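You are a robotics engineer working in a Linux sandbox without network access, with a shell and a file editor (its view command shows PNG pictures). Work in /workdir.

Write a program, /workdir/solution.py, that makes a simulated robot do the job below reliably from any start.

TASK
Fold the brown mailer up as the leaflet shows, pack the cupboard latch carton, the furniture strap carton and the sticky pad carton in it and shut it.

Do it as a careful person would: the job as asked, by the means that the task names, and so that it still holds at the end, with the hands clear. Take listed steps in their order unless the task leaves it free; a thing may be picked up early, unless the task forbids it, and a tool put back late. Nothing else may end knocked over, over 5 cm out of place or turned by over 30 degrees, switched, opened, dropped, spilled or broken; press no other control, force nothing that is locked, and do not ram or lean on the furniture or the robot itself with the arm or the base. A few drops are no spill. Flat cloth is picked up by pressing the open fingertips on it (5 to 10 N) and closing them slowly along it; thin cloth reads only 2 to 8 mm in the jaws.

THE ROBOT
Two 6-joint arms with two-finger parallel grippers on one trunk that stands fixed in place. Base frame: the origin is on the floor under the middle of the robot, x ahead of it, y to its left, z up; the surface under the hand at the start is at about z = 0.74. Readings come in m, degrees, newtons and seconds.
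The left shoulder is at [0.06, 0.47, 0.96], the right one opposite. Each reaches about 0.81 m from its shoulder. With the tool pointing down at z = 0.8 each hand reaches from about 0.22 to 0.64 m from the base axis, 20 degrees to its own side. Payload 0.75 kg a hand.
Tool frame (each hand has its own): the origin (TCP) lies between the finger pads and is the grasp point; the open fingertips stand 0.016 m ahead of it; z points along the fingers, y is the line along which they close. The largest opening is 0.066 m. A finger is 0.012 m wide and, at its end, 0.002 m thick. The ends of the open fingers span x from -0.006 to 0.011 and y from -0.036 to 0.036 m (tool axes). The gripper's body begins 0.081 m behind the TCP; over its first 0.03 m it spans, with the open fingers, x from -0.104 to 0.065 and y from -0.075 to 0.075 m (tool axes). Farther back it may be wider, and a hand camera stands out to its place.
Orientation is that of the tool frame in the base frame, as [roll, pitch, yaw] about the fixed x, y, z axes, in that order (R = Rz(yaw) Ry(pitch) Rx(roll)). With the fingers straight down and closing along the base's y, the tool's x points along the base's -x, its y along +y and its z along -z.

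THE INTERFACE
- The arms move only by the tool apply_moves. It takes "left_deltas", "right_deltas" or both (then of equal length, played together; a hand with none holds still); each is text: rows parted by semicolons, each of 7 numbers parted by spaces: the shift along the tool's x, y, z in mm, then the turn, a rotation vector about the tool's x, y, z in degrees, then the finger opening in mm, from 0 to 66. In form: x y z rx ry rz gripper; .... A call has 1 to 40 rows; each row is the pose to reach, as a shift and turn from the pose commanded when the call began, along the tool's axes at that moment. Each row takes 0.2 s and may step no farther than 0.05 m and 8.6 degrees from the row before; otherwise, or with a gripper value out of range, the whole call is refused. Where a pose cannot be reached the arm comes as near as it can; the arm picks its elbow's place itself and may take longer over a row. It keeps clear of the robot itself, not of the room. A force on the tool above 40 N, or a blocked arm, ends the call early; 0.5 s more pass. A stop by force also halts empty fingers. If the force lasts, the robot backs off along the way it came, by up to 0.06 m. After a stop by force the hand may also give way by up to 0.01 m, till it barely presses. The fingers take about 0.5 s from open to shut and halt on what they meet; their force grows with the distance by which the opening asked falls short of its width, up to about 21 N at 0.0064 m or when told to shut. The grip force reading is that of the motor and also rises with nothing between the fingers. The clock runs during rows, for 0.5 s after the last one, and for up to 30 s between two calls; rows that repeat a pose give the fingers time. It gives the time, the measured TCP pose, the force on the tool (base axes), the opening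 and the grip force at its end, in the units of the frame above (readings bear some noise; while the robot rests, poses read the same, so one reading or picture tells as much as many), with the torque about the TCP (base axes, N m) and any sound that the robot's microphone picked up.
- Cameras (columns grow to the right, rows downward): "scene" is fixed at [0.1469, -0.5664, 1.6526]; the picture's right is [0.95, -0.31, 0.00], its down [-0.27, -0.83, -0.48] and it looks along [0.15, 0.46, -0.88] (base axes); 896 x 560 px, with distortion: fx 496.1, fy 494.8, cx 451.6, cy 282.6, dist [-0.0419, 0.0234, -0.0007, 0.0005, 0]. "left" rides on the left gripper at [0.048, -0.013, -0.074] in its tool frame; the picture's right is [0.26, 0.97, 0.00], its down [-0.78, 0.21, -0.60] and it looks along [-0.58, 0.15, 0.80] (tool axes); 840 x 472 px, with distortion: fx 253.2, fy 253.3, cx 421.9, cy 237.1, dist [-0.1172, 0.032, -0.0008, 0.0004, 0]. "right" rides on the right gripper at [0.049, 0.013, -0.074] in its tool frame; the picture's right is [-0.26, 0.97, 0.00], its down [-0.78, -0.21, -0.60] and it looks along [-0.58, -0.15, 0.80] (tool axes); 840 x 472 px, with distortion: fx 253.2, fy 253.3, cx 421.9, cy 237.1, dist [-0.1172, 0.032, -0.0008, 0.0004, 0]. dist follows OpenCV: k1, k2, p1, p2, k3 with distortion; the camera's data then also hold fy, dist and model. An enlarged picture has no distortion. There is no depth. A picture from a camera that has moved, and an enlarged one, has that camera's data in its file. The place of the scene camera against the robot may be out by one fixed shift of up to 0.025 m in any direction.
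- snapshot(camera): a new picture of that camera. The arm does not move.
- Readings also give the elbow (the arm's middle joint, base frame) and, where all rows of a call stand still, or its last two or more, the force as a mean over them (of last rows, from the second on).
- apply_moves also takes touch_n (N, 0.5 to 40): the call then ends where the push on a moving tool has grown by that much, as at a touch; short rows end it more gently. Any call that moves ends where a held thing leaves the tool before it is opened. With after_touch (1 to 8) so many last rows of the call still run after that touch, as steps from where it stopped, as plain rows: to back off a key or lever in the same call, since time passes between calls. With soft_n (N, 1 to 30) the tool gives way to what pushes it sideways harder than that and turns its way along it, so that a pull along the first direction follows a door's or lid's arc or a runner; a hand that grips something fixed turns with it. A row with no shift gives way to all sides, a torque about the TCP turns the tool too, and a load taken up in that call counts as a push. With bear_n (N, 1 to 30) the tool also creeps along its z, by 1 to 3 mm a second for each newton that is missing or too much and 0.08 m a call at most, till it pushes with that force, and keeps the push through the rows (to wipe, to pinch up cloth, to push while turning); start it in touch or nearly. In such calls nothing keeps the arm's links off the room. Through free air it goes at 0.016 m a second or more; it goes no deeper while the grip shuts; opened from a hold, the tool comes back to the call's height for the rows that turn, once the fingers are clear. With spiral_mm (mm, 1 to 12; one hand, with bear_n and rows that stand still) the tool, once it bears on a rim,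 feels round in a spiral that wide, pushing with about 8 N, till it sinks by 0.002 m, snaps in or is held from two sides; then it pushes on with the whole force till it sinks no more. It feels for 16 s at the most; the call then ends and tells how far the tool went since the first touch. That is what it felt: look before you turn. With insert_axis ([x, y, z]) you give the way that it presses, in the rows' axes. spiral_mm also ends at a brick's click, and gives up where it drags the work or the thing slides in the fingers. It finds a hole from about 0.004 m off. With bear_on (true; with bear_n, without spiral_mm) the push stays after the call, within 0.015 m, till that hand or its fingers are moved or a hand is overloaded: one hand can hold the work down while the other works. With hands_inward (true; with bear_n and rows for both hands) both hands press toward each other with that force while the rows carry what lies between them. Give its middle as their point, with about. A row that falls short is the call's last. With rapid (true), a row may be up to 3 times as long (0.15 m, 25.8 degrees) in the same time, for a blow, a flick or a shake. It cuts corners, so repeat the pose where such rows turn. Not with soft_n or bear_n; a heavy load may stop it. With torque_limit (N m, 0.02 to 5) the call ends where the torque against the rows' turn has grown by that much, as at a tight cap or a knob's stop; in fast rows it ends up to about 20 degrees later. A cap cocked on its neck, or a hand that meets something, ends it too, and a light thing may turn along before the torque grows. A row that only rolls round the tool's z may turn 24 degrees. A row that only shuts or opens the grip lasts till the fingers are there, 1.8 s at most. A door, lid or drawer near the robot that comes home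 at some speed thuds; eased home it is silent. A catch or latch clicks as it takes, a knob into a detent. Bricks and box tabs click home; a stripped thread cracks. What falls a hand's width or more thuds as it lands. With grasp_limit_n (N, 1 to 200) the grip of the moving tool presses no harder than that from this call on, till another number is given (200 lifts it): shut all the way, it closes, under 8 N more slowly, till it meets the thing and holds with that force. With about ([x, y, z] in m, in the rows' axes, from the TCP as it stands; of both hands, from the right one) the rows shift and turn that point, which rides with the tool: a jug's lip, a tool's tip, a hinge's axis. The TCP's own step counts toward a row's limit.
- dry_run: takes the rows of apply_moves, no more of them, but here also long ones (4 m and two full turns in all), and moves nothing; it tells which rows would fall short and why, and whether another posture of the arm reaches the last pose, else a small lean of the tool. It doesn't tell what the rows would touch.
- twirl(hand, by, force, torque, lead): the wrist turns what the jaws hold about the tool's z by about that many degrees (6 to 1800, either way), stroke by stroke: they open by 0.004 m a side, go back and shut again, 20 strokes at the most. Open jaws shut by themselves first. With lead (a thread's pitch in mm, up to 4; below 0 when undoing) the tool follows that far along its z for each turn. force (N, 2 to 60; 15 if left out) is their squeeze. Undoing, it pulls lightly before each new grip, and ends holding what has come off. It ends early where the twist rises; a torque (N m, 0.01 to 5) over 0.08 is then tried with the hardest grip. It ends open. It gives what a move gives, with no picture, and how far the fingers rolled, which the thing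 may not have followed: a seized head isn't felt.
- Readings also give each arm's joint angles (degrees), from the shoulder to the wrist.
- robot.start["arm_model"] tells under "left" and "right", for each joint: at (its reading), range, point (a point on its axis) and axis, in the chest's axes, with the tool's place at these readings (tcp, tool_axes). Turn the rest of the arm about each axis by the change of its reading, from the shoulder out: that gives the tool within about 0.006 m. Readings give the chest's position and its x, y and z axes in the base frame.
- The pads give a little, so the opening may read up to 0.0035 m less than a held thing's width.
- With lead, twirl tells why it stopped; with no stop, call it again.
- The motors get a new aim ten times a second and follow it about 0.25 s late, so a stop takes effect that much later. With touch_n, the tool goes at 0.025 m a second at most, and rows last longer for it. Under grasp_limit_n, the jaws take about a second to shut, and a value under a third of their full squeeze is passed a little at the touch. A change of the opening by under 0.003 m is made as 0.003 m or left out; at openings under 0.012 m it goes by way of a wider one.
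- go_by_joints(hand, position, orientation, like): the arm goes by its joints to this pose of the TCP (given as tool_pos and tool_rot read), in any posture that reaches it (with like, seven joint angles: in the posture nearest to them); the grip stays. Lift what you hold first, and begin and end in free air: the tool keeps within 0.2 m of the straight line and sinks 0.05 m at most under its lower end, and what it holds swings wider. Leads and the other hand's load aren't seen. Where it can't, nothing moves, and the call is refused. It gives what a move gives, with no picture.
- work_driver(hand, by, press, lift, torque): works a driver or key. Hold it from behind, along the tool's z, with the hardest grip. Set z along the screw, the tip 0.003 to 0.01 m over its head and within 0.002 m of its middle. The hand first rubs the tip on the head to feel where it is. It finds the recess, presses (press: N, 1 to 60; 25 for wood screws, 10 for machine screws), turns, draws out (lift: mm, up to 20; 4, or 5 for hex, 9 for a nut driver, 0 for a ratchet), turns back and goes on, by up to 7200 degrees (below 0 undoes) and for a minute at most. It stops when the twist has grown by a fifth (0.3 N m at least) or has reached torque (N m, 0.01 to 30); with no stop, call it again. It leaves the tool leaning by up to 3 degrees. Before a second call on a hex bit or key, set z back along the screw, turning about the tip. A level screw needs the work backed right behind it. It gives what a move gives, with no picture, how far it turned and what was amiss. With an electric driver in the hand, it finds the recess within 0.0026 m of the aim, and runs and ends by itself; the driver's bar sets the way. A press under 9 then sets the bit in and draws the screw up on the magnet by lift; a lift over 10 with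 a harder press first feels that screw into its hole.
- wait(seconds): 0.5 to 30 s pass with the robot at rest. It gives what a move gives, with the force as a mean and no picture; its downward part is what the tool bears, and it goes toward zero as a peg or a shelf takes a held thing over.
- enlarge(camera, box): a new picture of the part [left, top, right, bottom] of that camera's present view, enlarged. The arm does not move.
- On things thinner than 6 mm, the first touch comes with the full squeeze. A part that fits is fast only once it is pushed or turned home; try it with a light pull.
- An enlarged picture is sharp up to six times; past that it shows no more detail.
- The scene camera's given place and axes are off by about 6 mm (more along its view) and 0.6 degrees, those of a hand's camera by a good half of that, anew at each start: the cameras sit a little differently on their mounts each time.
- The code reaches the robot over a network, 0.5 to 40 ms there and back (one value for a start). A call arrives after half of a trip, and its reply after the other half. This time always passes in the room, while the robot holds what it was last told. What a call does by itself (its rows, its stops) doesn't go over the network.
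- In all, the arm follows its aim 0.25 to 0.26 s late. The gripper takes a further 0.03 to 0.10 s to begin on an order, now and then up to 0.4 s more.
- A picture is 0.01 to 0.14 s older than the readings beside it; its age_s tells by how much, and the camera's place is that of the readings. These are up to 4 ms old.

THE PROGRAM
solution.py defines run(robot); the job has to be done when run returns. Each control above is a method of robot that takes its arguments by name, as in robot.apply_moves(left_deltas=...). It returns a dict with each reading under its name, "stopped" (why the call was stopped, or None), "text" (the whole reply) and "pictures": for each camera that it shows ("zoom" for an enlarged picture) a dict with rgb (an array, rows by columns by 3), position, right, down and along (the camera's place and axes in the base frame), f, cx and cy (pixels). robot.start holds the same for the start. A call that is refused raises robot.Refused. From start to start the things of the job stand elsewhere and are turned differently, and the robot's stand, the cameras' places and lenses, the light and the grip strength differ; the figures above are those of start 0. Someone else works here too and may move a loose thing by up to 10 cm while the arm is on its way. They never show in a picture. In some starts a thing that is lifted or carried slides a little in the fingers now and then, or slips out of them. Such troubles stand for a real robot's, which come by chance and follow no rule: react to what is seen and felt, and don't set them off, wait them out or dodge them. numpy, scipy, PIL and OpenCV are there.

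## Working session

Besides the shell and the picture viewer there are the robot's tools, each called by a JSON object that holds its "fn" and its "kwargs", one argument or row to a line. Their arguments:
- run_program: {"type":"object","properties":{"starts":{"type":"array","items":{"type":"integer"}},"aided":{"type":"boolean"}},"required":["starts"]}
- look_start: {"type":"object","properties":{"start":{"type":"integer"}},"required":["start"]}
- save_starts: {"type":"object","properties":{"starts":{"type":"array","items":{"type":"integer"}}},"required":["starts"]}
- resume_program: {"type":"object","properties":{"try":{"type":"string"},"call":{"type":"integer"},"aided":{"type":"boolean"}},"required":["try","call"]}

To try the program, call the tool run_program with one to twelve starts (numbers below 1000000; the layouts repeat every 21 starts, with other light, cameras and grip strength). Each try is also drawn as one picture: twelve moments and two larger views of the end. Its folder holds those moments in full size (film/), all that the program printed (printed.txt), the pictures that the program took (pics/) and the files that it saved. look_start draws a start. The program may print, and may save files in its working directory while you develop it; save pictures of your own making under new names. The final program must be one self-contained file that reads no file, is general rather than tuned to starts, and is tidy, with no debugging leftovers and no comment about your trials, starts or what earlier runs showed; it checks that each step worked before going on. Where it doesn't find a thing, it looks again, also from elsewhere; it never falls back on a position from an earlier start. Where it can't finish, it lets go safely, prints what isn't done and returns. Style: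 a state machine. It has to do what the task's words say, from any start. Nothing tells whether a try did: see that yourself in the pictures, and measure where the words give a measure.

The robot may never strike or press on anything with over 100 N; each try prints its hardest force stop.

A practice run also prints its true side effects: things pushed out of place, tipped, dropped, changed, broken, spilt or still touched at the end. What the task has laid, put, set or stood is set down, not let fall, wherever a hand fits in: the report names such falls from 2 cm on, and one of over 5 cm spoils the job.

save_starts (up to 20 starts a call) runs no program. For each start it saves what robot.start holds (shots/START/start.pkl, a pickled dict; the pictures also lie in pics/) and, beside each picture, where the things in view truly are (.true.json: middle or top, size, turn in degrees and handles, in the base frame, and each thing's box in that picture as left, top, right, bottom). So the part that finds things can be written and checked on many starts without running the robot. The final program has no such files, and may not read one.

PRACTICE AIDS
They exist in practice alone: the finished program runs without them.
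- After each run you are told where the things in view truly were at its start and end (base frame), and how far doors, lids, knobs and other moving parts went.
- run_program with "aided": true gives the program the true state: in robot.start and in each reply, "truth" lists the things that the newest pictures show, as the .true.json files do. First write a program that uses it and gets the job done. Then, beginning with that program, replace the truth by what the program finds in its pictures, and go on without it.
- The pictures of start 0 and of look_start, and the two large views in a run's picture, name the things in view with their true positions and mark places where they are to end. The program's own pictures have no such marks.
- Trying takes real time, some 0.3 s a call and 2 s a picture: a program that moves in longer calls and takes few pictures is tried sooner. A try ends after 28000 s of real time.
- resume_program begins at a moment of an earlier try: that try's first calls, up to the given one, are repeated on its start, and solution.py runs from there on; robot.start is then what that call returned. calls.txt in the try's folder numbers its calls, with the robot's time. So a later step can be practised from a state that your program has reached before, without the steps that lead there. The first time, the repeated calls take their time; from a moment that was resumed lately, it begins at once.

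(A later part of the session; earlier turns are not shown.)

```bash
                tracks[arm] = next((track for track in options if min(p.p[0] for p in track) > 252 and self.motion.reaches(arm, *track)), None)
                if tracks[arm] is None:
                    raise Trouble(f"the {arm.name} hand cannot reach the mailer")
            self.motion.move({arm: [Way(track[0].shifted(70 * Z), 66)] for arm, track in tracks.items()}, 35)
            self.look()
            if np.linalg.norm(self.box.pose.p - start.p) > 12:
                continue
            self.motion.move({arm: [Way(track[0].shifted(8 * Z), 0, step=25), Way(track[0], step=4), Way(push=-12 * Z)]
                              for arm, track in tracks.items()}, free=False)
            self.motion.move({arm: [Way(b, push=6 * unit(b.p - a.p + 1e-6) - 12 * Z) for a, b in zip(track, track[1:])]
                              for arm, track in tracks.items()}, 8, free=False)
            self.motion.move({arm: [Way(arm.pose, push=(0, 0, 0)), arm.pose.shifted(50 * Z)] for arm in self.arms}, 15, free=False)
            self.box.pose = start.nudged(0.8 * d)
            self.stand_by()
            self.look(reach=12 + 0.3 * np.linalg.norm(d[:2]) + abs(d[5]))
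        raise Trouble("the mailer does not slide to its place")

    def hold_base(self, arm, u, v, force=20, lean=0.2, camera=1):
        """Presses the shut fingers on card that lies flat; v counts toward the hand's own side, and so does its camera."""
        def at(back, v, z):
            return self.box.pose * Pose((u - back, v * arm.side, z), tool_axes((0, lean * arm.side, 1), camera * arm.side * Y))

        self.go(arm, Way(at(15, max(v, 230), 140), roomy=True), Way(at(10, v, 110), 66), step=35)
        self.look_in_place()
        self.go(arm, Way(at(10, v, 100), 0, dwell=1), at(0, v, 70), at(0, v, 10), step=30)
        self.work(arm, Way(at(0, v, CARD), step=4), Way(push=-force * Z))

    def lift_off(self, arm):
        """Takes a holding hand up out of the mailer and to its side."""
        self.work(arm, Way(arm.pose, push=(0, 0, 0)), arm.pose.shifted(20 * Z), Way(arm.pose.shifted((-8, 0, 100)), step=30))

    def hold_ears(self, arm):
        """Presses down on both ears of the hand's side, which draws the front and back walls upright."""
        side = arm.side

        def on(share, up=0, **more):
            box = self.box.bent({f"{end} wall": (1 - share) * self.box.angles[f"{end} wall"] + 90 * share for end in ENDS})
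            tips = np.array([box.panel(f"{arm.name} {end} ear")((113.5 * sign, 131 * side, CARD / 2)) for end, sign in ENDS.items()])
            axes = box.pose.R @ tool_axes((0, 0.3 * side, 1), -side * Y)
            return Way(Pose(tips.mean(0) + up * Z, axes), min(66, np.linalg.norm(tips[0] - tips[1]) - 1.7), **more)

        self.go(arm, Way(on(0, 80).pose.shifted((-15, 130 * side, 0)), roomy=True), on(0, 60), step=35)
        self.look_in_place(loose={name: 4 for end in ENDS for name in (f"{end} wall", f"{arm.name} {end} ear")})
        self.go(arm, on(0, 10, dwell=2))
        self.motion.settle(arm)
        self.work(arm, on(0, -1, push=-2 * Z), on(0.5, push=-4 * Z), on(1, push=-8 * Z), Way(push=-20 * Z), step=2)
        self.box.angles.update({f"{end} wall": 90.0 for end in ENDS})

    def hold_side(self, arm, target=None):
        """Pinches the finished side wall, takes the mailer to the target by it, and presses it on the table."""
        def at(pose, z, v=90):
            return pose * Pose((-22 - 0.35 * (z - 52), v * arm.side, z), tool_axes((-0.35, 0, 1), X))

        self.go(arm, Way(at(self.box.pose, 140, 190), roomy=True), Way(at(self.box.pose, 110), 66), step=35)
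        self.look_in_place()
        self.go(arm, Way(at(self.box.pose, 100), 40), at(self.box.pose, 52))
        self.pinch(arm, Way(), "side wall", 6, 12)
        if target:
            self.work(arm, at(target, 52), step=15)
            self.box.pose = target
        self.work(arm, Way(push=-12 * Z))

    def hold_top(self, arm):
        """Presses on top of a side wall from outside, clear of the lid's way."""
        def at(v, z):
            return self.box.pose * Pose((0, v * arm.side, z), tool_axes((0, 0.75 * arm.side, 1), -X))

        self.go(arm, Way(at(170, 140), roomy=True), at(115, 105), step=35)
        self.look_in_place()
        self.go(arm, Way(at(90.5, 80), 0, dwell=2))
        self.motion.settle(arm)
        self.work(arm, Way(at(90.5, 71), step=4), Way(push=-15 * Z))

    # ---- folding

    def lift_ear(self, arm, name, u):
        """Lifts an ear that lies flat, by the friction of one fingertip on its edge."""
        base = self.box.pose
        out = base.R @ Y * arm.side

        def at(angle, beyond, z, **more):
            edge = self.box.bent({name: angle}).panel(name)((u, (141.5 + beyond) * arm.side, z))
            axes = base.R @ rot_x(-arm.side * (8 + angle / 3)) @ tool_axes(Z, -X)
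            return Way(finger_at(edge, axes, 50, out), 50, **more)

        self.go(arm, at(0, 6, 30), at(0, 6, 10))
        self.motion.settle(arm)
        self.work(arm, at(0, 6, 0, step=3), Way(push=-5 * Z))
        self.work(arm, at(0, 0, 0, push=-6 * out - 4 * Z, step=2), Way(push=-6 * out - 2 * Z, dwell=1))
        for angle in (10, 20, 30, 40, 50):
            self.work(arm, at(angle, 0, 1, push=-6 * (out * cos(angle) + Z * sin(angle))), step=5)

    def swing_wall(self, arm, end):
        """Pinches the root of a wall's ear and swings the wall well past upright, so that it stays up."""
        box, holder, side, sign = self.box, self.other(arm), arm.side, ENDS[end]
        wall, ear, radius = f"{end} wall", f"{arm.name} {end} ear", 47

        def fork(angle, opening=0, out=9, z=CARD / 2, rise=None, **more):
            rise = np.interp(angle, SWING_STOPS, SWING_RISE[end]) if rise is None else rise
            panel = box.bent({wall: angle, ear: np.interp(angle, SWING_STOPS, SWING_EAR[end])}).panel(ear)
            axes = tool_axes((sign * sin(rise), side * cos(rise), 0), -X)
            return Way(panel * Pose((sign * (56.5 + radius), side * (90 + out), z), axes), opening, **more)

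        def bending(angle, inward=0):
            axes = box.bent({wall: angle}).panel(wall).R
            return axes[:, 2] * (1.8 * angle + 24) / radius - sign * inward * axes[:, 0]

        self.hold_base(holder, -30 if end == "back" else -17, 15, force=22, lean=0.15)
        self.go(arm, Way(box.pose * Pose((101 * sign, 125 * side, 45), tool_axes((0, 0.15 * side, 1), -X)), 50, roomy=True), step=35)
        self.look_in_place()
        self.lift_ear(arm, ear, 101 * sign)
        self.work(arm, fork(0, 30, 45, 15, 0, push=(0, 0, 0)), fork(0, 14, 25, 6), fork(0, 14, 9, 6))
        self.pinch(arm, fork(0), ear)
        box.angles[wall] = 45.0
        self.work(arm, *[fork(a, push=bending(a)) for a in range(10, 91, 10)])
        self.check_pinch(arm, ear)
        box.angles[wall], radius = 90.0, np.clip(arm.pose.p[2] - TABLE - CARD / 2, 35, 50)
        if end == "back":
            holding = WALL_PLACE * box.pose.inverse() * holder.goal
            box.pose = WALL_PLACE
            pull = 9 * unit(holding.p - holder.goal.p) - 15 * Z
            self.motion.move({holder: [Way(holding, push=pull), Way(push=-15 * Z)], arm: [fork(90, push=bending(90))]}, 12, free=False)
            self.look_in_place(reach=12)
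        self.work(arm, fork(92, push=bending(92, 6)))
        self.lift_off(holder)
        on_flap = box.pose * Pose((0, -210 * side, CARD), tool_axes((0, -0.38 * side, 1), -side * Y))
        self.go(holder, on_flap.shifted((-30, 0, 90)), on_flap.shifted(8 * Z), step=35)
        self.work(holder, Way(on_flap, step=4), Way(push=-18 * Z))
        self.work(arm, *[fork(a, push=bending(a, 4)) for a in np.linspace(92, 135, 6)[1:]])
        self.work(arm, fork(143, push=bending(143, 2) - 4 * Z), fork(150, push=bending(150, 2) - 10 * Z))
        box.angles[wall] = 80.0
        self.work(arm, *[fork(a, push=bending(a) * (a - 80) / 70) for a in range(140, 79, -10)])
        self.work(arm, fork(80, 36, dwell=2), fork(80, 36, 80), step=15)
        self.lift_off(holder)

    def fold_ear(self, arm, end):
        """Sweeps an ear in against its wall and pinches it flat there, so that it springs back to a right angle."""
        side, sign, name = arm.side, ENDS[end], f"{arm.name} {end} ear"
        wall = self.box.panel(f"{end} wall")

        def at(y, z, opening, late=0.0, back=0, **more):
            rise, height = (33 - 10 * late, 18 + 20 * late) if end == "back" else (43, 18)
            axes = wall.R @ tool_axes((sign * sin(rise), side * cos(rise), 0), -X)
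            point = wall((sign * (56.5 + height), side * (90 + y), z)) - back * axes[:, 2]
            return Way(finger_at(point, axes, opening, wall.R[:, 2]), opening, **more)

        behind = min(-12, 52 * sin(self.box.angles[name]) - 16)
        self.go(arm, Way(Pose(self.box.pose((0, 230 * side, 110)), at(0, 0, 0).pose.R), 0, roomy=True, step=35),
                at(38, behind, 0, back=70), at(38, behind, 0))
        self.work(arm, at(39, 8, 0), at(32, 24, 0), at(18, 35, 44), at(0, 37, 46))
        self.work(arm, at(-16, 30, 35, 0.4), at(-25, 18, 22, 1))
        self.work(arm, at(-25, CARD / 2, 0, 1), Way(dwell=2), step=8)
        self.work(arm, at(-20, 30, 36, 1, dwell=1), at(0, 37, 46, 1), at(0, 37, 46, 1, back=90), step=15)
        self.box.angles[name] = 90.0

    def raise_side(self, arm):
        """Lifts a side flap that lies flat by its edge, and bends it up till it stays off the table."""
        box, side, outer = self.box, arm.side, f"{arm.name} outer wall"
        self.go(arm, Way(box.pose * Pose((-3, 215 * side, 60), tool_axes((0, 0.14 * side, 1), -X)), 40, roomy=True, dwell=2), step=35)
        self.look_in_place([arm])
        out = box.pose.R @ Y * side

        def at(angle, radius, lean, inward=0, down=0, z=0, **more):
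            point = box.bent({outer: angle}).panel(outer)((-3, side * (93.4 + radius), z))
            axes = box.pose.R @ rot_x(-side * lean) @ tool_axes(Z, -X)
            return Way(finger_at(point, axes, 40, out), 40, push=-inward * out - down * Z, **more)

        self.go(arm, at(0, 147, 8, z=30), at(0, 147, 8, z=10))
        self.motion.settle(arm)
        self.work(arm, at(0, 147, 8, step=3), at(0, 147, 8, 0, 5))
        self.work(arm, at(0, 141.4, 8, 6, 4, step=2), at(0, 141.4, 8, 6, 2, dwell=1))
        self.work(arm, at(4, 141, 12, 6, z=1), at(8, 140, 20, 5, z=1), at(13, 137, 28, 3), step=4)
        self.work(arm, *[at(angle, 130, 30, 1, z=-4) for angle in (20, 32, 44, 56)])
        self.work(arm, at(45, 135, 30, z=-10), at(35, 175, 30, z=-10),
                  box.pose * Pose((-3, 250 * side, 95), tool_axes((0, 0.7 * side, 1), -X)), step=15)
        box.angles[outer] = 22.0
        self.look_in_place([arm], seek={outer: 24}, loose={f"{arm.name} wall top": 2, f"{arm.name} inner wall": 6})
        self.expect(outer, 10, 70)

    def roll_side(self, arm):
        """Stands a raised side flap up, rolls it over the ears and presses its tabs into the slots of the base."""
        box, side, base = self.box, arm.side, self.box.pose
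        outer, top, inner = (f"{arm.name} {part}" for part in ROLLED)
        out, clicks = base.R @ Y * side, self.motion.clicks

        def axes(lean, forward=0.0):
            return base.R @ rot_x(-side * lean) @ tool_axes((-forward, 0, 1), -X)

        def pusher(angle):
            panel = box.bent({outer: angle, top: 10, inner: 25}).panel(inner)
            return Way(finger_at(panel((-3, side * (183.1 - angle / 15), 0)), axes(48), 24, -out), 24)

        def fork(v, z, opening, lean, inward=0, down=0, **more):
            pose = finger_at(base((-3, side * v, z)), axes(lean, 0.4 * min(1, 1.2 - lean / 40)), opening, out)
            return Way(pose, opening, push=-inward * out - down * Z, **more)

        _, v, z = base.inverse()(box.panel(inner)((0, side * 234.8, 0))) * (1, side, 1)
        self.work(arm, fork(v + 28, z + 25, 0, 48), fork(v + 12, z - 19, 0, 48), fork(v - 8, z - 19, 0, 48),
                  fork(190, 55, 0, 48), fork(160, 62, 0, 48), step=12)
        self.work(arm, *map(pusher, (55, 67, 79, 90)))
        self.work(arm, fork(94.8, 64, 24, 48, 7, dwell=1), step=4)
        self.work(arm, fork(94.8, 56, 24, 48, 6, 8), fork(94.8, 45, 24, 48, 4, 14, dwell=1), step=3)
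        box.angles.update({f"{arm.name} {part}": angle for part, angle in ROLLED.items()})
        self.work(arm, fork(95.5, 45, 36, 25), fork(97, 32, 42, 5), fork(97, 21, 42, 5), step=6)
        self.work(arm, fork(95.5, 21, 28, 5), fork(94.5, 21, 14, 5), fork(90, 21, 0, 5, dwell=3), step=3)
        self.work(arm, fork(90, 21, 0, -5, dwell=1), step=3)
        if self.motion.clicks < clicks + 2:
            self.work(arm, fork(90, 21, 0, 0), fork(90, 14, 0, 0, 0, 14, dwell=1), step=3, grasp_limit_n=CARTON_GRIP)
        self.work(arm, Way(arm.pose, push=(0, 0, 0)), fork(99, 20, 22, 0, dwell=2), fork(104, 20, 36, 0), fork(104, 90, 36, 0),
                  grasp_limit_n=FULL_GRIP)
        self.go(arm, fork(100, 100, 0, 0), fork(90, 100, 0, 48), fork(79, 82, 0, 48), step=20)
        self.work(arm, fork(79, 71, 0, 48, 0, 3), fork(79, 68, 0, 48, 0, 18, dwell=1), step=3)
        self.work(arm, Way(arm.pose, push=(0, 0, 0)), fork(85, 100, 0, 48), fork(150, 120, 0, 48))

    def fold_tuck(self, arm):
        """Pinches the tuck flap, folds it over and bends the lid back with it, clear of the opening."""
        box, side = self.box, arm.side

        def fork(lid, tuck, opening=0, back=0, force=0.0, **more):
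            bent = box.bent({"lid": lid, "tuck flap": tuck})
            flap = bent.panel("tuck flap")
            pose = flap * Pose((279.3, 62 * side, CARD / 2), tool_axes((0.36, side, 0), X)) * Pose(-back * Z)
            return Way(pose, opening, push=force * unit(bent.hinge("lid")[0] - flap((279.3, 0, CARD / 2))), **more)

        lid, tuck = box.angles["lid"], box.angles["tuck flap"]
        self.go(arm, fork(lid, tuck, 40, 110, roomy=True, step=30), fork(lid, tuck, 40), step=15)
        self.pinch(arm, fork(lid, tuck), "tuck flap")
        box.angles.update({"lid": -20.0, "tuck flap": 40.0})
        self.work(arm, *[fork(min(lid, -t / 3), t, force=t / 20) for t in (10, 20, 40, 60, 75, 90, 100, 110, 120, 130) if t > tuck])
        self.check_pinch(arm, "tuck flap")
        self.work(arm, fork(-50, 115, force=3), *[fork(a, 100) for a in (-65, -75, -85)], step=12)
        box.angles.update({"lid": -42.0, "tuck flap": 68.0})
        self.work(arm, *[fork(*pair) for pair in np.linspace((-85, 100), (-42, 68), 5)[1:]],
                  fork(-42, 68, 40, dwell=2), fork(-42, 68, 40, 110), step=12)

    def fold_wing(self, arm):
        """Swings a wing of the lid in by its edge, then pinches it flat on the lid, so that it springs back to a right angle."""
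        box, side, name, lid = self.box, arm.side, f"{arm.name} lid wing", self.box.panel("lid")

        def fork(angle, opening=0, back=0, force=0.0, **more):
            wing = box.bent({name: angle}).panel(name)
            pose = wing * Pose((188, 126 * side, CARD / 2), tool_axes((0.3, side, 0), -X)) * Pose(-back * Z)
            return Way(pose, opening, push=force * wing.R[:, 2], **more)

        def at(angle, radius, opening, back=0, force=0.0, **more):
            axes = lid.R @ tool_axes((0.27, side, 0), -X)
            point = lid((178, side * (82 + radius * cos(angle)), CARD / 2 + radius * sin(angle))) - back * axes[:, 2]
            return Way(finger_at(point, axes, opening, lid.R[:, 2]), opening, push=force * lid.R @ (0, -side * sin(angle), cos(angle)), **more)

        start = box.angles[name]
        if start < 40:
            self.go(arm, fork(start, 40, 60, roomy=True, step=30), fork(start, 40), step=15)
            self.pinch(arm, fork(start), name)
            box.angles[name] = 58.0
            self.work(arm, *[fork(a, force=0.3 + a / 60) for a in np.linspace(start, 112, 9)[1:]])
            self.work(arm, fork(90, force=1), fork(62), fork(62, 30, dwell=2), fork(62, 30, 40), step=15)
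        self.go(arm, at(40, 46, 54, 50, roomy=True), at(40, 46, 54), step=20)
        self.work(arm, at(65, 44, 54), at(90, 43, 54, force=1), at(117, 40, 44, force=1.5), at(145, 36, 28, force=1.5))
        self.work(arm, at(180, 30, 0, dwell=2), step=8)
        self.work(arm, at(125, 42, 44, dwell=1), at(90, 44, 54), at(60, 50, 54, 70), step=15)
        box.angles[name] = 90.0

    def bring_lid_over(self, arm):
        """Pushes the lid from behind over the opening, so that it stays leaning forward."""
        box, side = self.box, arm.side
        axes = box.pose.R @ tool_axes((0.2, side, 0.55), Z)

        def on(angle, behind=2, v=58, force=0.0):
            lid = box.bent({"lid": angle}).panel("lid")
            return Way(Pose(lid((212, side * v, -behind)), axes), 0, push=force * lid.R[:, 2])

        start = box.angles["lid"]
        self.go(arm, Way(Pose(box.pose((0, side * 190, 150)), axes), roomy=True), on(start, 32, 150), on(start, 32))
        box.angles["lid"] = 32.0
        self.work(arm, on(start / 2, 10, force=0.5), *[on(a, 5 if a < 10 else 2, force=1 + a / 80) for a in (0, 15, 30, 45, 60, 70, 78) if a > start], step=12)
        self.work(arm, on(60), on(45), on(30), on(22), on(22, v=170), step=12)

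    def close_lid(self, arm):
        """With one finger on the lid and one on the tuck flap, leads the flap in behind the front wall and presses the lid home."""
        box, side, base = self.box, arm.side, self.box.pose

        def fork(lid, tuck, forces=(0, 0), on_lid=40, off=0, spread=False, **more):
            bent = box.bent({"lid": lid, "tuck flap": tuck})
            panels = bent.panel("lid"), bent.panel("tuck flap")
            back, front = (base.inverse()(panel((235.3 + d, 20 * side, -off))) for panel, d in zip(panels, (-on_lid, 35)))
            front = back - 62 * vec(cos(15), 0, sin(15)) if spread else front
            axes = tool_axes(np.cross(unit(back - front), Y) + 0.35 * side * Y, side * Y)
            return Way(base * Pose((back + front) / 2, axes), min(66, np.linalg.norm(back - front)),
                       push=sum(force * panel.R[:, 2] for force, panel in zip(forces, panels)), **more)

        lid, tuck = box.angles["lid"], box.angles["tuck flap"]
        self.go(arm, fork(lid, tuck, off=25, roomy=True), fork(lid, tuck, off=5))
        self.work(arm, fork(lid + 4, tuck + 6, (0.5, 0.5)), step=8)
        self.work(arm, fork(43, 90, (1, 2)), fork(45, 105, (1, 3)), fork(46, 120, (1.2, 4), dwell=1), step=8)
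        self.work(arm, fork(56, 120, (1.6, 4)), step=8)
        self.work(arm, fork(67, 114, (2, 3.5)), step=8)
        self.work(arm, fork(67, 104, (2, 1.5)), fork(68, 100, (2, 0), 30, spread=True), step=8)
        box.angles.update({"lid": 90.0, "tuck flap": 90.0})
        self.work(arm, fork(80, 90, (3, 0), 25, spread=True), fork(90, 90, (4, 0), 22, spread=True), step=8)
        self.work(arm, fork(91, 90, (12, 0), 22, spread=True, dwell=1), step=8)
        self.work(arm, fork(90, 90, (0, 0), 22, spread=True), fork(90, 90, (0, 0), 22, 50, spread=True))

    # ---- cartons

    def loose_cartons(self, but=None):
        return [carton for name, carton in self.cartons.items() if name != but and name not in self.packed]

    def arm_for(self, carton):
        return self.left if carton.pose.p[1] > 0 else self.right

    def approach(self, arm, name):
        """Brings the open hand over a carton and looks at it from there, till it lies where the hand is aimed. Gives the grasp."""
        for _ in range(4):
            carton = self.cartons[name]
            for grasp in grasps(arm, carton, self.loose_cartons(name)):
                pose = carton.pose * grasp.pose
                hover = pose.shifted(50 * Z + 25 * pose.R[:, 0] * (1, 1, 0))
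                ways = [Way(Pose(arm.goal.p * (1, 1, 0) + max(arm.goal.p[2], hover.p[2] + 30) * Z, arm.goal.R)),
                        Way(hover.shifted(30 * Z), 66, roomy=True), hover]
                if self.motion.reaches(arm, *ways, pose):
                    break
            else:
                raise Trouble(f"the {name} is out of reach")
            self.go(arm, *ways, step=35)
            seen = seek_carton(self.view(arm), name)
            if seen is None or seen.misfit > 5:
                self.find_cartons([name])
                continue
            facing = carton.pose.yaw + wrap(seen.pose.yaw - carton.pose.yaw, 180)
            self.cartons[name] = Carton(name, Pose(seen.pose.p, rot_z(facing)), seen.size)
            if np.linalg.norm(seen.pose.p - carton.pose.p) < 12 and abs(facing - carton.pose.yaw) < 10 and (seen.size == carton.size).all():
                return grasp
        raise Trouble(f"the {name} does not stay where it is seen")

    def pick(self, arm, name, grasp):
        """Takes a carton and lifts it a little."""
        carton = self.cartons[name]
        pose = carton.pose * grasp.pose
        self.go(arm, Way(pose.shifted(22 * Z), grasp.opening, dwell=1))
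        self.motion.settle(arm, within=1.2)
        self.work(arm, pose, step=6)
        if arm.pose.p[2] > pose.p[2] + 4:
            raise Trouble(f"the fingers came down on something beside the {name}")
        self.work(arm, Way(opening=0, dwell=4), grasp_limit_n=CARTON_GRIP)
        self.check_carton(arm, name)
        self.carry(arm, name, pose.shifted(25 * Z), step=10)

    def check_carton(self, arm, name):
        if abs(arm.width - CARTONS[name][0][1] + 1) > 4:
            raise Trouble(f"the {arm.name} hand does not hold the {name}")

    def carry(self, arm, name, *ways, step=20.0):
        self.work(arm, *ways, step=step, carrying=True)
        self.check_carton(arm, name)

    def set_down(self, arm, name, pose, spare):
        """Lowers the hand to a pose, opens it by `spare` and lifts it."""
        self.carry(arm, name, Way(pose.shifted(12 * Z), step=10), pose, step=4)
        self.work(arm, Way(opening=min(66, arm.width + spare), dwell=3), grasp_limit_n=FULL_GRIP)
        self.work(arm, pose.shifted(20 * Z), Way(pose.shifted(80 * Z), step=20), step=6)

    def in_the_way(self, carton):
        foot = carton.footprint()
        return gap_to_blank(carton, self.box.pose) < 12 or ((np.abs(foot[:, 1]) < WORK_WIDTH) & (foot[:, 0] < WORK_DEPTH)).any()

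    def parking_place(self, arm, carton):
        """The nearest free place beside the work area, or None."""
        facing = carton.pose.yaw - wrap(carton.pose.yaw, 180)
        spots = [carton.at(on_table(x, (WORK_WIDTH + beyond + carton.size[1] / 2) * arm.side, facing))
                 for x in range(290, 521, 15) for beyond in (15, 35, 55)]
        free = [spot for spot in spots if gap_to_blank(spot, self.box.pose) > 20
                and all(gap(spot.footprint(), other.footprint()) > 22 for other in self.loose_cartons(carton.name))]
        return min(free, key=lambda spot: abs(spot.pose.p[0] - carton.pose.p[0]) + 3 * abs(spot.pose.p[1]), default=None)

    def park(self, arm, name, grasp):
        """Moves a carton over which the hand hovers to a free place."""
        spot = self.parking_place(arm, self.cartons[name])
        if spot is None:
            raise Trouble(f"there is no free place for the {name}")
        self.pick(arm, name, grasp)
        for pose in (spot.pose, spot.pose * Pose(R=rot_z(180))):
            way = Way((pose * grasp.pose).shifted(25 * Z), roomy=True)
            if self.motion.reaches(arm, way, pose * grasp.pose) and room_to_stand(pose * grasp.pose, arm.side) > 10:
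                self.carry(arm, name, way)
                self.cartons[name] = spot.at(pose)
                break
        self.set_down(arm, name, self.cartons[name].pose * grasp.pose, 14)

    def put_in(self, arm, name, grasp):
        """Takes a carton over which the hand hovers and lays it in the mailer, on those already there."""
        floor = CARD + sum(CARTONS[other][0][2] for other in self.packed)
        self.pick(arm, name, grasp)

        def at(v, up):
            place = self.box.pose * Pose((2, v * arm.side, floor + up))
            return min((place * Pose(R=rot_z(yaw)) * grasp.pose for yaw in (90, -90)), key=lambda pose: -pose.R[1, 0] * arm.side)

        beside = at(220, 100 - floor)
        self.carry(arm, name, Way(beside.shifted(-70 * Z), roomy=True), beside)
        self.look_in_place()
        self.carry(arm, name, at(0, 100 - floor), at(0, 78 - floor))
        self.motion.settle(arm, within=1.0)
        self.set_down(arm, name, at(0, 0 if self.packed else 4), 6)
        self.go(arm, at(0, 125 - floor))

    def lies_inside(self, arm, name):
        """Looks into the mailer for a carton."""
        self.go(arm, Way(self.box.pose * Pose((-5, 60 * arm.side, 120), tool_axes(Z, arm.side * Y)), 66, roomy=True))
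        floor = TABLE + CARD + sum(CARTONS[other][0][2] for other in self.packed)
        seen = seek_carton(self.view(arm), name, floor, 3)
        if seen is None:
            return False
        u, v, z = self.box.pose.inverse()(seen.pose(CUBE * seen.size)).T
        return np.abs(u).max() < 50 and np.abs(v).max() < 79 and z.max() < 66


# ---------------------------------------------------------------- the job

class Job(Hands):
    """A state machine. Each state looks, acts and checks its own result; if it fails, the hands let go and it is tried again."""
    TRIES = 4

    def __init__(self, robot):
        super().__init__(robot)
        self.states = {
            "find the mailer": (self.find_mailer,),
            "clear the table": (self.clear_table,),
            "measure the arms": (self.measure_finely,),
            "fold the back wall": (self.wall, "back"),
            "fold the front wall": (self.wall, "front"),
            "fold the left ears": (self.ears, self.left),
            "fold the right ears": (self.ears, self.right),
            "fold the right side": (self.side, self.right),
            "fold the left side": (self.side, self.left),
            "fold the tuck flap": (self.tuck,),
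            "fold the left wing": (self.wing, self.left),
            "fold the right wing": (self.wing, self.right),
            **{f"pack the {name}": (self.pack, name) for name in CARTONS},
            "shut the lid": (self.shut,)}
        self.to_do, self.failures = list(self.states), 0

    def run(self):
        while self.to_do and self.failures < self.TRIES:
            self.step()
        print("not done: " + "; ".join(self.to_do) if self.to_do else "the mailer is folded, packed and shut")

    def step(self):
        """Runs the present state, and goes on to the next if it worked."""
        state = self.to_do[0]
        action, *arguments = self.states[state]
        try:
            action(*arguments)
        except (Trouble, self.robot.Refused) as trouble:
            print(f"{state}: {trouble}")
            self.failures += 1
            self.recover()
        else:
            self.to_do, self.failures = self.to_do[1:], 0

    def recover(self):
        """Lets go of everything and takes the hands out of the way."""
        for arm in sorted(self.arms, key=lambda arm: np.linalg.norm(self.motion.push[arm.name])):
            for action in (self.release, self.stand_by):
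                try:
                    if self.box:
                        action(arm)
                except (Trouble, self.robot.Refused) as trouble:
                    print(f"letting go: {trouble}")

    # ---- states

    def find_mailer(self):
        for arm in self.arms:
            self.motion.swing(arm, Pose((300, 280 * arm.side, 1000), grip_axes(180, 14)), vec(40, 0, 100, 0, 70, 40))
        for views in self.lookouts():
            pose, score = max((seek_blank(view) for view in views + [self.scene()]), key=lambda found: found[1])
            if score > 0.55:
                self.box = Mailer(pose)
                self.box = seek_base([Sight(view, self.box) for view in views], self.box, 50, 10)
                self.measure_arms(ROUGH_SIGHTS)
                return
        raise Trouble("the flat mailer is not in view")

    def clear_table(self):
        """Moves the cartons out of the work area and the blank into its middle."""
        for last in (False, True):
            self.find_cartons(CARTONS)
            for name in sorted(CARTONS, key=lambda name: -abs(self.cartons[name].pose.p[1])):
                carton = self.cartons[name]
                arm = self.arm_for(carton)
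                if self.in_the_way(carton) and (last or self.parking_place(arm, carton)):
                    self.park(arm, name, self.approach(arm, name))
            self.stand_by()
            self.look(reach=15)
            self.slide(FLAT_PLACE, 16, 7)

    def measure_finely(self):
        self.look(reach=15)
        self.measure_arms(FINE_SIGHTS)

    def wall(self, end):
        name = f"{end} wall"
        self.look()
        self.slide(*((FLAT_PLACE, 22, 9) if end == "back" else (WALL_PLACE, 30, 9)))
        self.swing_wall(self.left, end)
        self.stand_by()
        self.look(reach=15, seek={name: 24} | {f"{side} {end} ear": 30 for side in SIDE}, loose={"lid": 3})
        self.expect(name, 68, 100)

    def ears(self, arm):
        holder, names = self.other(arm), {end: f"{arm.name} {end} ear" for end in ("front", "back")}
        self.hold_base(holder, -17, 40)
        self.look_in_place(seek=dict.fromkeys(names.values(), 15), loose={f"{end} wall": 3 for end in ENDS})
        for end, name in names.items():
            if self.box.angles[name] < 75:
                self.fold_ear(arm, end)
        self.stand_by(arm)
        self.lift_off(holder)
        self.stand_by(holder)
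        self.look(seek=dict.fromkeys(names.values(), 90), loose={f"{end} wall": 3 for end in ENDS})
        for name in names.values():
            self.expect(name, 75, 110)

    def side(self, arm):
        holder, outer = self.other(arm), f"{arm.name} outer wall"
        if self.box.angles[f"{holder.name} outer wall"] < 80:
            self.hold_ears(holder)
        else:
            self.hold_base(holder, -17, 38, camera=-1)
        if self.box.angles[outer] < 10:
            self.raise_side(arm)
        self.roll_side(arm)
        self.stand_by(arm)
        self.lift_off(holder)
        self.stand_by(holder)
        self.look(seek={outer: 45}, loose={f"{end} wall": 3 for end in ENDS})
        self.expect(outer, 82, 98)

    def tuck(self):
        self.hold_side(self.right, LID_PLACE)
        self.look_in_place(seek={"lid": 12})
        self.fold_tuck(self.left)
        self.stand_by(self.left)
        self.look_in_place(seek={"lid": 25, "tuck flap": 30})
        self.release(self.right, 70)
        self.stand_by(self.right)
        self.expect("tuck flap", 50, 100)
        self.expect("lid", -65, -30)

    def wing(self, arm):
        holder, name = self.other(arm), f"{arm.name} lid wing"
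        self.hold_side(holder, LID_PLACE)
        self.look_in_place(loose={"lid": 3})
        self.fold_wing(arm)
        self.stand_by(arm)
        self.release(holder, 70)
        self.stand_by(holder)
        self.look(seek={name: 90}, loose={"lid": 3})
        self.expect(name, 78, 110)

    def pack(self, name):
        arm = self.arm_for(self.cartons[name])
        grasp = self.approach(arm, name)
        if not grasp.upright:
            self.park(arm, name, grasp)
            grasp = self.approach(arm, name)
        self.put_in(arm, name, grasp)
        if not self.lies_inside(arm, name):
            raise Trouble(f"the {name} does not lie in the mailer")
        self.packed.append(name)
        self.stand_by()

    def shut(self):
        self.look(loose={"lid": 3})
        self.hold_top(self.right)
        self.bring_lid_over(self.left)
        self.stand_by(self.left)
        self.look_in_place(seek={"lid": 20}, loose={"tuck flap": 5})
        self.close_lid(self.left)
        self.stand_by(self.left)
        self.release(self.right)
        self.stand_by(self.right)
        self.look(seek={"lid": 30})
        self.expect("lid", 86, 96)


def run(robot):
    Job(robot).run()
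E
python3 - <<'E'
s=open('core.py').read().replace('import copy\n','import copy\nimport itertools\n',1); open('core.py','w').write(s)
s=open('track.py').read()
s=s.replace('''            return box, {}, {}
''','''            return box, 0, 0
''')
a=s.index('    clear[clear] = ')
s=s[:a]+'''    return model(), int((np.abs(rest) < 1.3).sum()), len(clear)


def blank_from(view, box):
    """Like camera_over_blank, for a blank that may lie some way off."""
    return camera_over_blank(view, box.pose) or camera_over_blank(view, seek_base([Sight(view, box)], box, 60, 10).pose)
'''
s=s.replace('now, rows, offsets, panels, clear = model(), [], [], [], []','now, rows, offsets, clear = model(), [], [], []')
s=s.replace('rows, offsets, panels, clear = rows + [J], offsets + [offset], panels + [EDGE_PANEL[index]], clear + [strength > 0.08]','rows, offsets, clear = rows + [J], offsets + [offset], clear + [strength > 0.08]')
s=s.replace('J, offsets, panels, clear = (np.concatenate(a) for a in (rows, offsets, panels, clear))','J, offsets, clear = (np.concatenate(a) for a in (rows, offsets, clear))')
s=s.replace('step, rest, information = robust_step(J[clear]','step, rest, _ = robust_step(J[clear]')
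s=s.replace('''each camera may be a little off."""''','''each camera may be a little off.
    Gives the mailer, and how many edge points were met out of how many."""''')
open('track.py','w').write(s)
E
cat > harness.py <<'E'


# ---- development harness
import pickle, time, os, json, sys, io, traceback
np.set_printoptions(precision=1, suppress=True, linewidth=200)
CFG = dict(resume=None, stop=None, film=(), keep=True)
CFG.update(json.load(open('/workdir/dev/cfg.json')))
TR = open('trace.txt', 'w'); NP = [0]; JOB = [None]
ab = lambda n: ''.join(x[0] for x in n.split()) if ' ' in n else n
def tr(*a): print(*a, file=TR, flush=True)


class Counted:
    def __init__(s, robot):
        s.robot, s.n, s.start, s.Refused, s.truth, s.t, s.fresh = robot, 0, robot.start, robot.Refused, {}, 0, set()
        s.note(robot.start)
    def note(s, r):
        for t in r.get('truth') or []:
            k = t['name'].replace('brown mailer ', ''); s.truth[k] = t; s.fresh.add(k)
    def __getattr__(s, name):
        def call(**kw):
            s.n += 1
            if name in ('apply_moves', 'go_by_joints'): s.fresh = set()
            r = getattr(s.robot, name)(**kw); s.t = r.get('t', s.t)
            if r.get('pictures'): s.note(r)
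            for l in r.get('text', '').split('\n') if name in ('apply_moves', 'wait', 'go_by_joints') else ():
                if l and not l.startswith(('left', 'right', 'chest', 't:')): tr('    TEXT', l[:160])
            return r
        return call


def where(depth=2):
    f = sys._getframe(depth); out = []
    while f and f.f_code.co_name != 'step':
        if f.f_code.co_name not in ('go', 'work', 'carry', 'move', 'look_in_place', 'look', '<listcomp>', 'hview', 'hlook'): out.append('%s:%d' % (f.f_code.co_name, f.f_lineno - f.f_code.co_firstlineno))
        f = f.f_back
    return '<'.join(out[:2])


def truth_text(J, names=None):
    T, fresh = J.robot.truth, J.robot.fresh; out = []
    if 'brown mailer' in fresh and J.box:
        b = T['brown mailer']; out.append('dB %.1f %.1f %.1f z%.0f t%.0f' % (J.box.pose.p[0] - b['centre'][0] * 1e3, J.box.pose.p[1] - b['centre'][1] * 1e3, wrap(J.box.pose.yaw - b['yaw'] - 90, 180), b['centre'][2] * 1e3 - 741, b['tilt']))
    for k in CREASES:
        if k in fresh and J.box and (k in (names or ()) or abs(T[k]['now'] - J.box.angles[k]) > 6): out.append('%s=%.0f(%.0f)' % (ab(k), J.box.angles[k], T[k]['now']))
    return ' '.join(out)


def logpic(J, pic, pose, cam):
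    NP[0] += 1
    if CFG['keep']:
        pickle.dump(dict(cam=cam, pic={k: v for k, v in pic.items() if k != 'rgb'}, png=cv2.imencode('.png', np.asarray(pic['rgb']))[1], pose=(pose.p, pose.R), truth={k: J.robot.truth[k] for k in J.robot.fresh},
                     box=J.box and (J.box.pose.p, J.box.pose.R, dict(J.box.angles)), hands={A.name: (A.pose.p, A.pose.R, A.width) for A in J.arms}), open('pic%03d.pkl' % NP[0], 'wb'))


SC = []
def film(J, tag, P=None, size=520):
    if not SC: SC.append(J.scene())
    P = J.box.pose((0, 0, 50)) if P is None else P
    v = SC[0]; c = v.pixels(np.array(P, float)); w = size / np.linalg.norm(P - v.pose.p) * v.focal[0] / 2
    c = np.clip(c, (w, w * .625), (895 - w, 559 - w * .625))
    r = J.robot.enlarge(camera='scene', box=[int(x) for x in (c[0] - w, c[1] - w * .625, c[0] + w, c[1] + w * .625)])
    NP[0] += 1; cv2.imwrite('f%03d_%s.jpg' % (NP[0], re.sub(r'\W+', '_', tag)), np.ascontiguousarray(r['pictures']['zoom']['rgb'][:, :, ::-1]))
    tr('      [f%d]' % NP[0], truth_text(J))


_move = Motion.move
def move(self, paths, *a, **k):
    J = JOB[0]; w = where()
    try: _move(self, paths, *a, **k)
    finally:
        for A in paths:
            B = J.box.pose if J.box else on_table(0, 0, 0)
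            tr('  %-30s #%d %s tip %s err %s F %s w%.1f' % (w, J.robot.n, A.name[0], B.inverse()(A.pose.p), B.R.T @ A.pose.minus(A.goal)[:3], np.round(B.R.T @ A.force).astype(int), A.width))
    if any(w.startswith(x) for x in CFG['film']) and not k.get('free', True): film(J, w.split('<')[0])
Motion.move = move


def hview(self, arm):
    reply = self.robot.snapshot(camera=arm.name); self.motion.take(reply)
    logpic(self, reply['pictures'][arm.name], arm.camera_pose(), arm.name)
    return View(reply['pictures'][arm.name], arm.camera_pose(), (arm.eye, arm.width))
Hands.view = hview

FITS = []; _refine = refine
def refine(*a, **k):
    r = _refine(*a, **k); FITS.append('%d/%d' % r[1:]); return r
_look = Hands.look
def hlook(self, arms=None, **k):
    FITS.clear(); t0 = time.process_time()
    try: _look(self, arms, **k)
    finally:
        B = self.box.pose
        tr(' LOOK %s p%d %s %.1f %s | %s (%.0fs)' % (where(), NP[0], B.p[:2], B.yaw, ' '.join(FITS), truth_text(self, list(k.get('seek') or ()) + list(k.get('loose') or ())), time.process_time() - t0))
        pickle.dump((B.p, B.R, dict(self.box.angles)), open('fit%03d.pkl' % NP[0], 'wb'))
Hands.look = hlook

_seek_carton = seek_carton
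def seek_carton(view, name, *a):
    c = _seek_carton(view, name, *a); t = JOB[0].robot.truth.get(name)
    tr(' CARTON p%d' % NP[0], ab(name), c and '%s %.0f h%.0f mis %.1f' % (c.pose.p, c.pose.yaw, c.size[2], c.misfit), t and '| true %s %.0f t%.0f' % (np.array(t['centre']) * 1e3, t['yaw'], t['tilt']))
    return c
_calibrate = calibrate
def calibrate(*a):
    t0 = time.process_time(); r = _calibrate(*a); tr(' CAL', r[1].p, '%.1f' % r[1].yaw, r[2], '%.0fs' % (time.process_time() - t0)); tr('    ', r[0][0]); tr('    ', r[0][1]); tr('    eyes', *[A.eye.p for A in a[0]]); return r


class Pk(pickle.Pickler):
    def persistent_id(s, o):
        if isinstance(o, Counted): return 'robot'
        if isinstance(o, type) and globals().get(o.__name__) is o: return o.__name__
class Un(pickle.Unpickler):
    def persistent_load(s, k): return s.robot if k == 'robot' else globals()[k]


def run(robot):
    robot = Counted(robot); J = JOB[0] = Job(robot); t0 = time.time()
    if CFG['resume']:
        u = Un(open(CFG['resume'], 'rb')); u.robot = robot; d = u.load(); robot.n = d.pop('n')
        m = d.pop('motion'); d.pop('arms'), d.pop('left'), d.pop('right')
        for k, A in J.motion.arms.items():
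            if abs(A.joints - m.arms[k].joints).max() > .3: print('MISMATCH', A.joints - m.arms[k].joints)
            A.__dict__.update(m.arms[k].__dict__)
        J.motion.push, J.motion.clicks = m.push, m.clicks
        d['rounds'] = [(b, [(J.motion.arms[s[0].name], *s[1:]) for s in own]) for b, own in d['rounds']]
        J.__dict__.update(d); J.failures = 0
    _step = J.step
    def step():
        name = J.to_do[0]; k = list(J.states).index(name)
        f = 'ck%02d_%d.pkl' % (k, robot.n); Pk(open(f, 'wb')).dump({a: v for a, v in J.__dict__.items() if a not in ('states', 'step', 'robot')} | dict(n=robot.n))
        tr('== %s  %s t%.0f real%.0f' % (name, f, robot.t, time.time() - t0))
        if CFG['stop'] is not None and k >= CFG['stop']: raise SystemExit
        _step()
    _rec = J.recover
    def recover():
        tr('!! ', sys.exc_info()[1])
        if J.box: film(J, 'trouble', size=800)
        _rec()
    J.step, J.recover = step, recover
    try: J.run()
    except SystemExit: print('stopped before', J.to_do[0])
    except Exception as e:
        print('FAILED', repr(e)[:200], [(t.name, t.lineno) for t in traceback.extract_tb(e.__traceback__)][1:]); tr(traceback.format_exc())
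    tr('== end t%.0f real%.0f' % (robot.t, time.time() - t0))
E
cat > mk.sh <<'E'
# mk.sh [final] | mk.sh '{"stop":3}'
cd /workdir/dev; cat core.py vision0.py box.py track.py find.py job.py > clean.py
if [ "$1" = final ]; then cp clean.py ../solution.py; else cat clean.py harness.py > ../solution.py; echo "${1:-{\}}" > cfg.json; fi
python3 -m py_compile ../solution.py && cat cfg.json
E
cat > fake.py <<'E'
"""Offline run of the job with perfect tracking; reports reach, singularities and clearances.  fake.py LAYOUT [first state] [dx dy dyaw]"""
import sys,pickle,json,glob
from scipy.spatial import cKDTree
G={}; exec(open('/workdir/dev/chk.py').read(),G); parts,poly_dist=G['parts'],G['poly_dist']
src=''.join(open('/workdir/dev/%s.py'%f).read() for f in 'core vision0 box track find job'.split())
S={'__name__':'sol'}; exec(compile(src,'clean.py','exec'),S); globals().update({k:v for k,v in S.items() if k[0]!='_'})
N=int(sys.argv[1]); LAST=int(sys.argv[2]) if len(sys.argv)>2 else 99; OFF=[float(x) for x in sys.argv[3:6]] or [0,0,0]
T={t['name']:t for f in glob.glob(f'/workdir/shots/{N}/pics/*.true.json') for t in json.load(open(f))['things']}
class Rob:
    start=pickle.load(open(f'/workdir/shots/{N}/start.pkl','rb'))
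    class Refused(Exception): pass
J=Job(Rob()); ab=lambda n:''.join(x[0] for x in n.split()) if ' ' in n else n
BENT=[{}]; _bent=Mailer.bent
def bent(s,a): BENT[0]=dict(a); return _bent(s,a)
Mailer.bent=bent; _wi=Way.__init__
def wi(s,*a,**k): _wi(s,*a,**k); s.bent=BENT[0]; BENT[0]={}
Way.__init__=wi
LOW=[]
def where():
    f=sys._getframe(3); out=[]
    while f and f.f_code.co_name!='step':
        if f.f_code.co_name not in('go','work','carry','move'): out.append('%s:%d'%(f.f_code.co_name,f.f_lineno-f.f_code.co_firstlineno))
        f=f.f_back
    return '<'.join(out[:2])
def report(arm,rows):
    worst={}; other=J.other(arm)
    tree=cKDTree(np.vstack(list(parts(other.goal,other.opening).values())))
    def note(k,d,lim):
        if d<lim: worst[k]=min(worst.get(k,99),d)
    for q,w,b in rows:
        P=parts(arm.pose_at(q),w); note('q5',abs(q[4]),12); note('q6room',175-abs(q[5]),8); note('q2room',71-q[1],3)
        box=J.box and _bent(J.box,b)
        A=np.vstack(list(P.values())); low=A[A[:,2]<740+26]
        if len(low) and J.to_do[0].startswith(('fold','shut')): LOW.append((np.abs(low[:,1]).max(),low[np.abs(low[:,1]).argmax()].round(),where()))
        for k,p in P.items():
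            if k not in('tip','fing'): note(k+'/table',p[:,2].min()-740,8)
            note(k+'/plat',np.hypot(np.maximum(p[:,0]-170,0),np.maximum(p[:,2]-833,0)).min(),12)
            note(k+'/leaf',(600+.2*(p[:,2]-740)-p[:,0])[abs(p[:,1])<190].min(initial=99),10)
            if box and k!='tip':
                for n,poly in PANELS.items(): note(k+'/'+ab(n),poly_dist(poly,box.panel(n).inverse()(p[::2])).min(),1.5 if k=='fing' else 7)
        note('other',tree.query(A)[0].min(),15)
    if worst: print('  !',where(),arm.name[0],' '.join('%s=%.0f'%x for x in worst.items()))
def move(m,paths,step=25.,free=True,**o):
    out={}
    for a,ways in paths.items():
        m.plan(a,ways,step); rows=[]; before={}
        for way in ways:
            r=m.plan(a,[way],step); b=getattr(way,'bent',{}) if not free else {}
            for i in sorted({len(r)-1,len(r)//2,len(r)//4,3*len(r)//4}):
                t=(i+1)/len(r); rows.append((r[i][0],r[i][1],{k:before.get(k,v)*(1-t)+v*t for k,v in b.items()}))
            before=b; a.wanted=a.joints=a.aim=r[-1][0]; a.opening=a.width=r[-1][1]; m.push[a.name]=r[-1][2]
        out[a]=rows
    for a,rows in out.items(): report(a,rows)
    BENT[0]={}
def swing(m,a,pose,near=None):
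    q=a.joints_for(pose,a.wanted if near is None else near)
    if q is None or (abs(q[[3,5]])>172).any(): raise Trouble('swing %s %s'%(pose.p,q))
    a.wanted=a.joints=a.aim=q
    if J.box: print('  SWING',a.name)
Motion.move=move; Motion.swing=swing; Motion.settle=lambda *a,**k:None
nop=lambda *a,**k:None
t=T['brown mailer']; B0=on_table(t['centre'][0]*1e3,t['centre'][1]*1e3,wrap(t['yaw']+90,180))
C0={n:Carton(n,on_table(T[n]['centre'][0]*1e3,T[n]['centre'][1]*1e3,T[n]['yaw']),CARTONS[n][0]) for n in CARTONS}
def look(s,*a,**k):
    f=sys._getframe(1).f_code.co_name
    if f=='slide' and 'reach' in k: s.box.pose=sys._getframe(1).f_locals['target'].nudged(np.r_[OFF[0]/2,OFF[1]/2,0,0,0,OFF[2]])
    if f=='wall' and 'seek' in k: s.box.pose=WALL_PLACE.nudged(np.r_[OFF[0],OFF[1],0,0,0,OFF[2]])
def pinch(s,arm,way,what,least=1,most=4,step=10): s.work(arm,way,Way(opening=0,dwell=2),step=step); arm.width=least+1.2
Hands.look=look; Hands.view=nop; Hands.scene=nop; Hands.check_pinch=staticmethod(nop); Hands.pinch=pinch
def check_carton(s,arm,name): arm.width=arm.opening=CARTONS[name][0][1]
Hands.check_carton=check_carton
S.update(seek_blank=lambda v:(B0,1),seek_base=lambda s,b,*a:b,Sight=nop,blank_from=lambda v,b:(1,2),fit_eye=lambda a,v:a.eye,
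  calibrate=lambda arms,r:(np.zeros((2,18)),J.box.pose,np.zeros(5)) if print('  sights',len(r[-1][1])) is None else 0,
  seek_carton=lambda v,n,*a:Carton(n,J.box.pose*Pose((0,0,a[0]-740),rot_z(90)),CARTONS[n][0]) if a else J.cartons.get(n,C0[n]))
_park=Hands.park
def park(s,arm,name,g): p=s.cartons[name].pose; _park(s,arm,name,g); print('  parked',ab(name),p.p[:2].round(),'->',s.cartons[name].pose.p[:2].round(),g.upright)
Hands.park=park
while J.to_do and list(J.states).index(J.to_do[0])<LAST:
    print('==',J.to_do[0]); a,*b=J.states[J.to_do[0]]
    def step(): a(*b)
    try: step()
    except Trouble as e:
        import traceback; print('FAILED',repr(e),[(f.f_code.co_name,l-f.f_code.co_firstlineno) for f,l in traceback.walk_tb(e.__traceback__)][2:]); break
    J.to_do=J.to_do[1:]
if LOW: print('low',max(LOW,key=lambda x:x[0]))
E
sh mk.sh; time python3 fake.py 2
```

```text
{}
== find the mailer
  sights 10
== clear the table
  parked clc [394. 347.] -> [395. 345.] True
  parked fsc [ 433. -279.] -> [ 305. -343.] True
  ! slide:21<clear_table:11 r rail/plat=7
== measure the arms
  sights 12
== fold the back wall
  ! pinch:0<swing_wall:20 l fing/lbe=0
  ! swing_wall:22<wall:4 l fing/lbe=-0
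  ! swing_wall:29<wall:4 l fing/lbe=0
  ! swing_wall:31<wall:4 l fing/lbe=0
  ! swing_wall:36<wall:4 l fing/lbe=0
  ! swing_wall:37<wall:4 l fing/lbe=0
  ! swing_wall:39<wall:4 l fing/lbe=-1
== fold the front wall
  ! pinch:0<swing_wall:20 l fing/lfe=0
  ! swing_wall:22<wall:4 l fing/lfe=-0 dummy/table=7
  ! swing_wall:31<wall:4 l fing/lfe=0
  ! swing_wall:36<wall:4 l fing/lfe=0
  ! swing_wall:37<wall:4 l fing/lfe=0
  ! swing_wall:39<wall:4 l fing/lfe=-1 dummy/table=7
  ! swing_wall:40<wall:4 l dummy/table=7
== fold the left ears
  ! fold_ear:12<ears:6 l fing/lfe=-0
  ! fold_ear:14<ears:6 l fing/lfe=-1
  ! fold_ear:15<ears:6 l rail/lfe=4
  ! fold_ear:16<ears:6 l fing/lfe=1 fing/fw=0 rail/lfe=4
  ! fold_ear:17<ears:6 l rail/lfe=5
  ! fold_ear:14<ears:6 l fing/lbe=-1 dummy/llw=2
  ! fold_ear:15<ears:6 l dummy/llw=2 rail/lbe=5
  ! fold_ear:16<ears:6 l fing/lbe=1 fing/bw=0 rail/lbe=5 dummy/llw=2
== fold the right ears
  ! fold_ear:14<ears:6 r fing/rfe=-1
  ! fold_ear:15<ears:6 r rail/rfe=3
  ! fold_ear:16<ears:6 r fing/rfe=1 fing/fw=0 rail/rfe=4
  ! fold_ear:17<ears:6 r rail/rfe=6
  ! fold_ear:14<ears:6 r fing/rbe=-1 dummy/rlw=2
  ! fold_ear:15<ears:6 r dummy/rlw=-0 rail/rbe=5
  ! fold_ear:16<ears:6 r fing/rbe=1 fing/bw=0 rail/rbe=5 dummy/rlw=2
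  ! fold_ear:17<ears:6 r dummy/rlw=5
== fold the right side
  ! hold_ears:12<side:3 l rail/llw=6
  ! hold_ears:14<side:3 l rail/llw=-1
  ! roll_side:18<side:8 r fing/riw=-1
  ! roll_side:24<side:8 r dummy/lid=2 dummy/tf=2 dummy/rlw=2
  ! roll_side:25<side:8 r dummy/rlw=2 dummy/lid=2 dummy/tf=5 fing/rfe=-1 fing/row=1 fing/rwt=-1 fing/riw=0
  ! roll_side:26<side:8 r fing/rfe=-1 fing/row=-1 fing/rwt=-0 fing/riw=-1 dummy/rlw=2 dummy/lid=2 dummy/tf=6
  ! roll_side:28<side:8 r fing/rfe=0 fing/row=-1 fing/rwt=-0 fing/riw=-1 dummy/rlw=2 dummy/lid=2 dummy/tf=6
  ! roll_side:29<side:8 r fing/rfe=0 fing/row=-1 fing/rwt=0 fing/riw=-1 dummy/rlw=2 dummy/lid=2 dummy/tf=2
  ! lift_off:2<side:10 l rail/llw=4
== fold the left side
  ! hold_base:7<side:5 r rail/rlw=3 rail/lid=3 rail/tf=3
  ! hold_base:8<side:5 r rail/rlw=3 rail/lid=3 rail/fw=6
  ! roll_side:18<side:8 l fing/liw=0
  ! roll_side:24<side:8 l dummy/lid=2 dummy/tf=2 other=2 dummy/llw=2
  ! roll_side:25<side:8 l dummy/llw=2 dummy/lid=2 dummy/tf=5 other=5 fing/lfe=-1 fing/low=-1 fing/lwt=0 fing/liw=1
  ! roll_side:26<side:8 l fing/lfe=-1 fing/low=-1 fing/lwt=-1 fing/liw=-1 dummy/llw=2 dummy/lid=2 dummy/tf=6 other=2
  ! roll_side:28<side:8 l fing/lfe=-1 fing/low=-1 fing/lwt=-1 fing/liw=-1 dummy/llw=2 dummy/lid=2 dummy/tf=6 other=5
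  ! roll_side:29<side:8 l fing/lfe=0 fing/low=-1 fing/lwt=0 fing/liw=-1 dummy/llw=2 dummy/lid=2 other=5 dummy/tf=2
  ! lift_off:2<side:10 r rail/rlw=3 rail/fw=6 rail/lid=3
== fold the tuck flap
  ! pinch:0<hold_side:8 r fing/rfe=0 fing/row=-0 fing/rwt=-1
  ! hold_side:10<tuck:1 r fing/rfe=0 fing/row=0 fing/rwt=-0 fing/fw=-0
  ! hold_side:12<tuck:1 r fing/rfe=0 fing/row=-0 fing/rwt=-1
  ! fold_tuck:18<tuck:3 l fing/tf=0
  ! release:6<tuck:6 r fing/rfe=0 fing/row=-0 fing/rwt=-1
== fold the left wing
  ! pinch:0<hold_side:8 r fing/rfe=0 fing/row=-0 fing/rwt=-1
  ! hold_side:10<wing:2 r fing/rfe=0 fing/row=-0 fing/rwt=-1
  ! hold_side:12<wing:2 r fing/rfe=0 fing/row=-0 fing/rwt=-1
  ! pinch:0<fold_wing:17 l fing/llw=0
FAILED Trouble('the left arm cannot reach [406. 107. 881.]') [('wing', 4), ('fold_wing', 19), ('work', 2), ('move', 3), ('plan', 8), ('line', 14)]
low (np.float64(353.05264530985846), array([356., 353., 765.]), 'swing_wall:40<wall:4')
real	0m28.122s
user	0m28.187s
sys	0m0.052s
```

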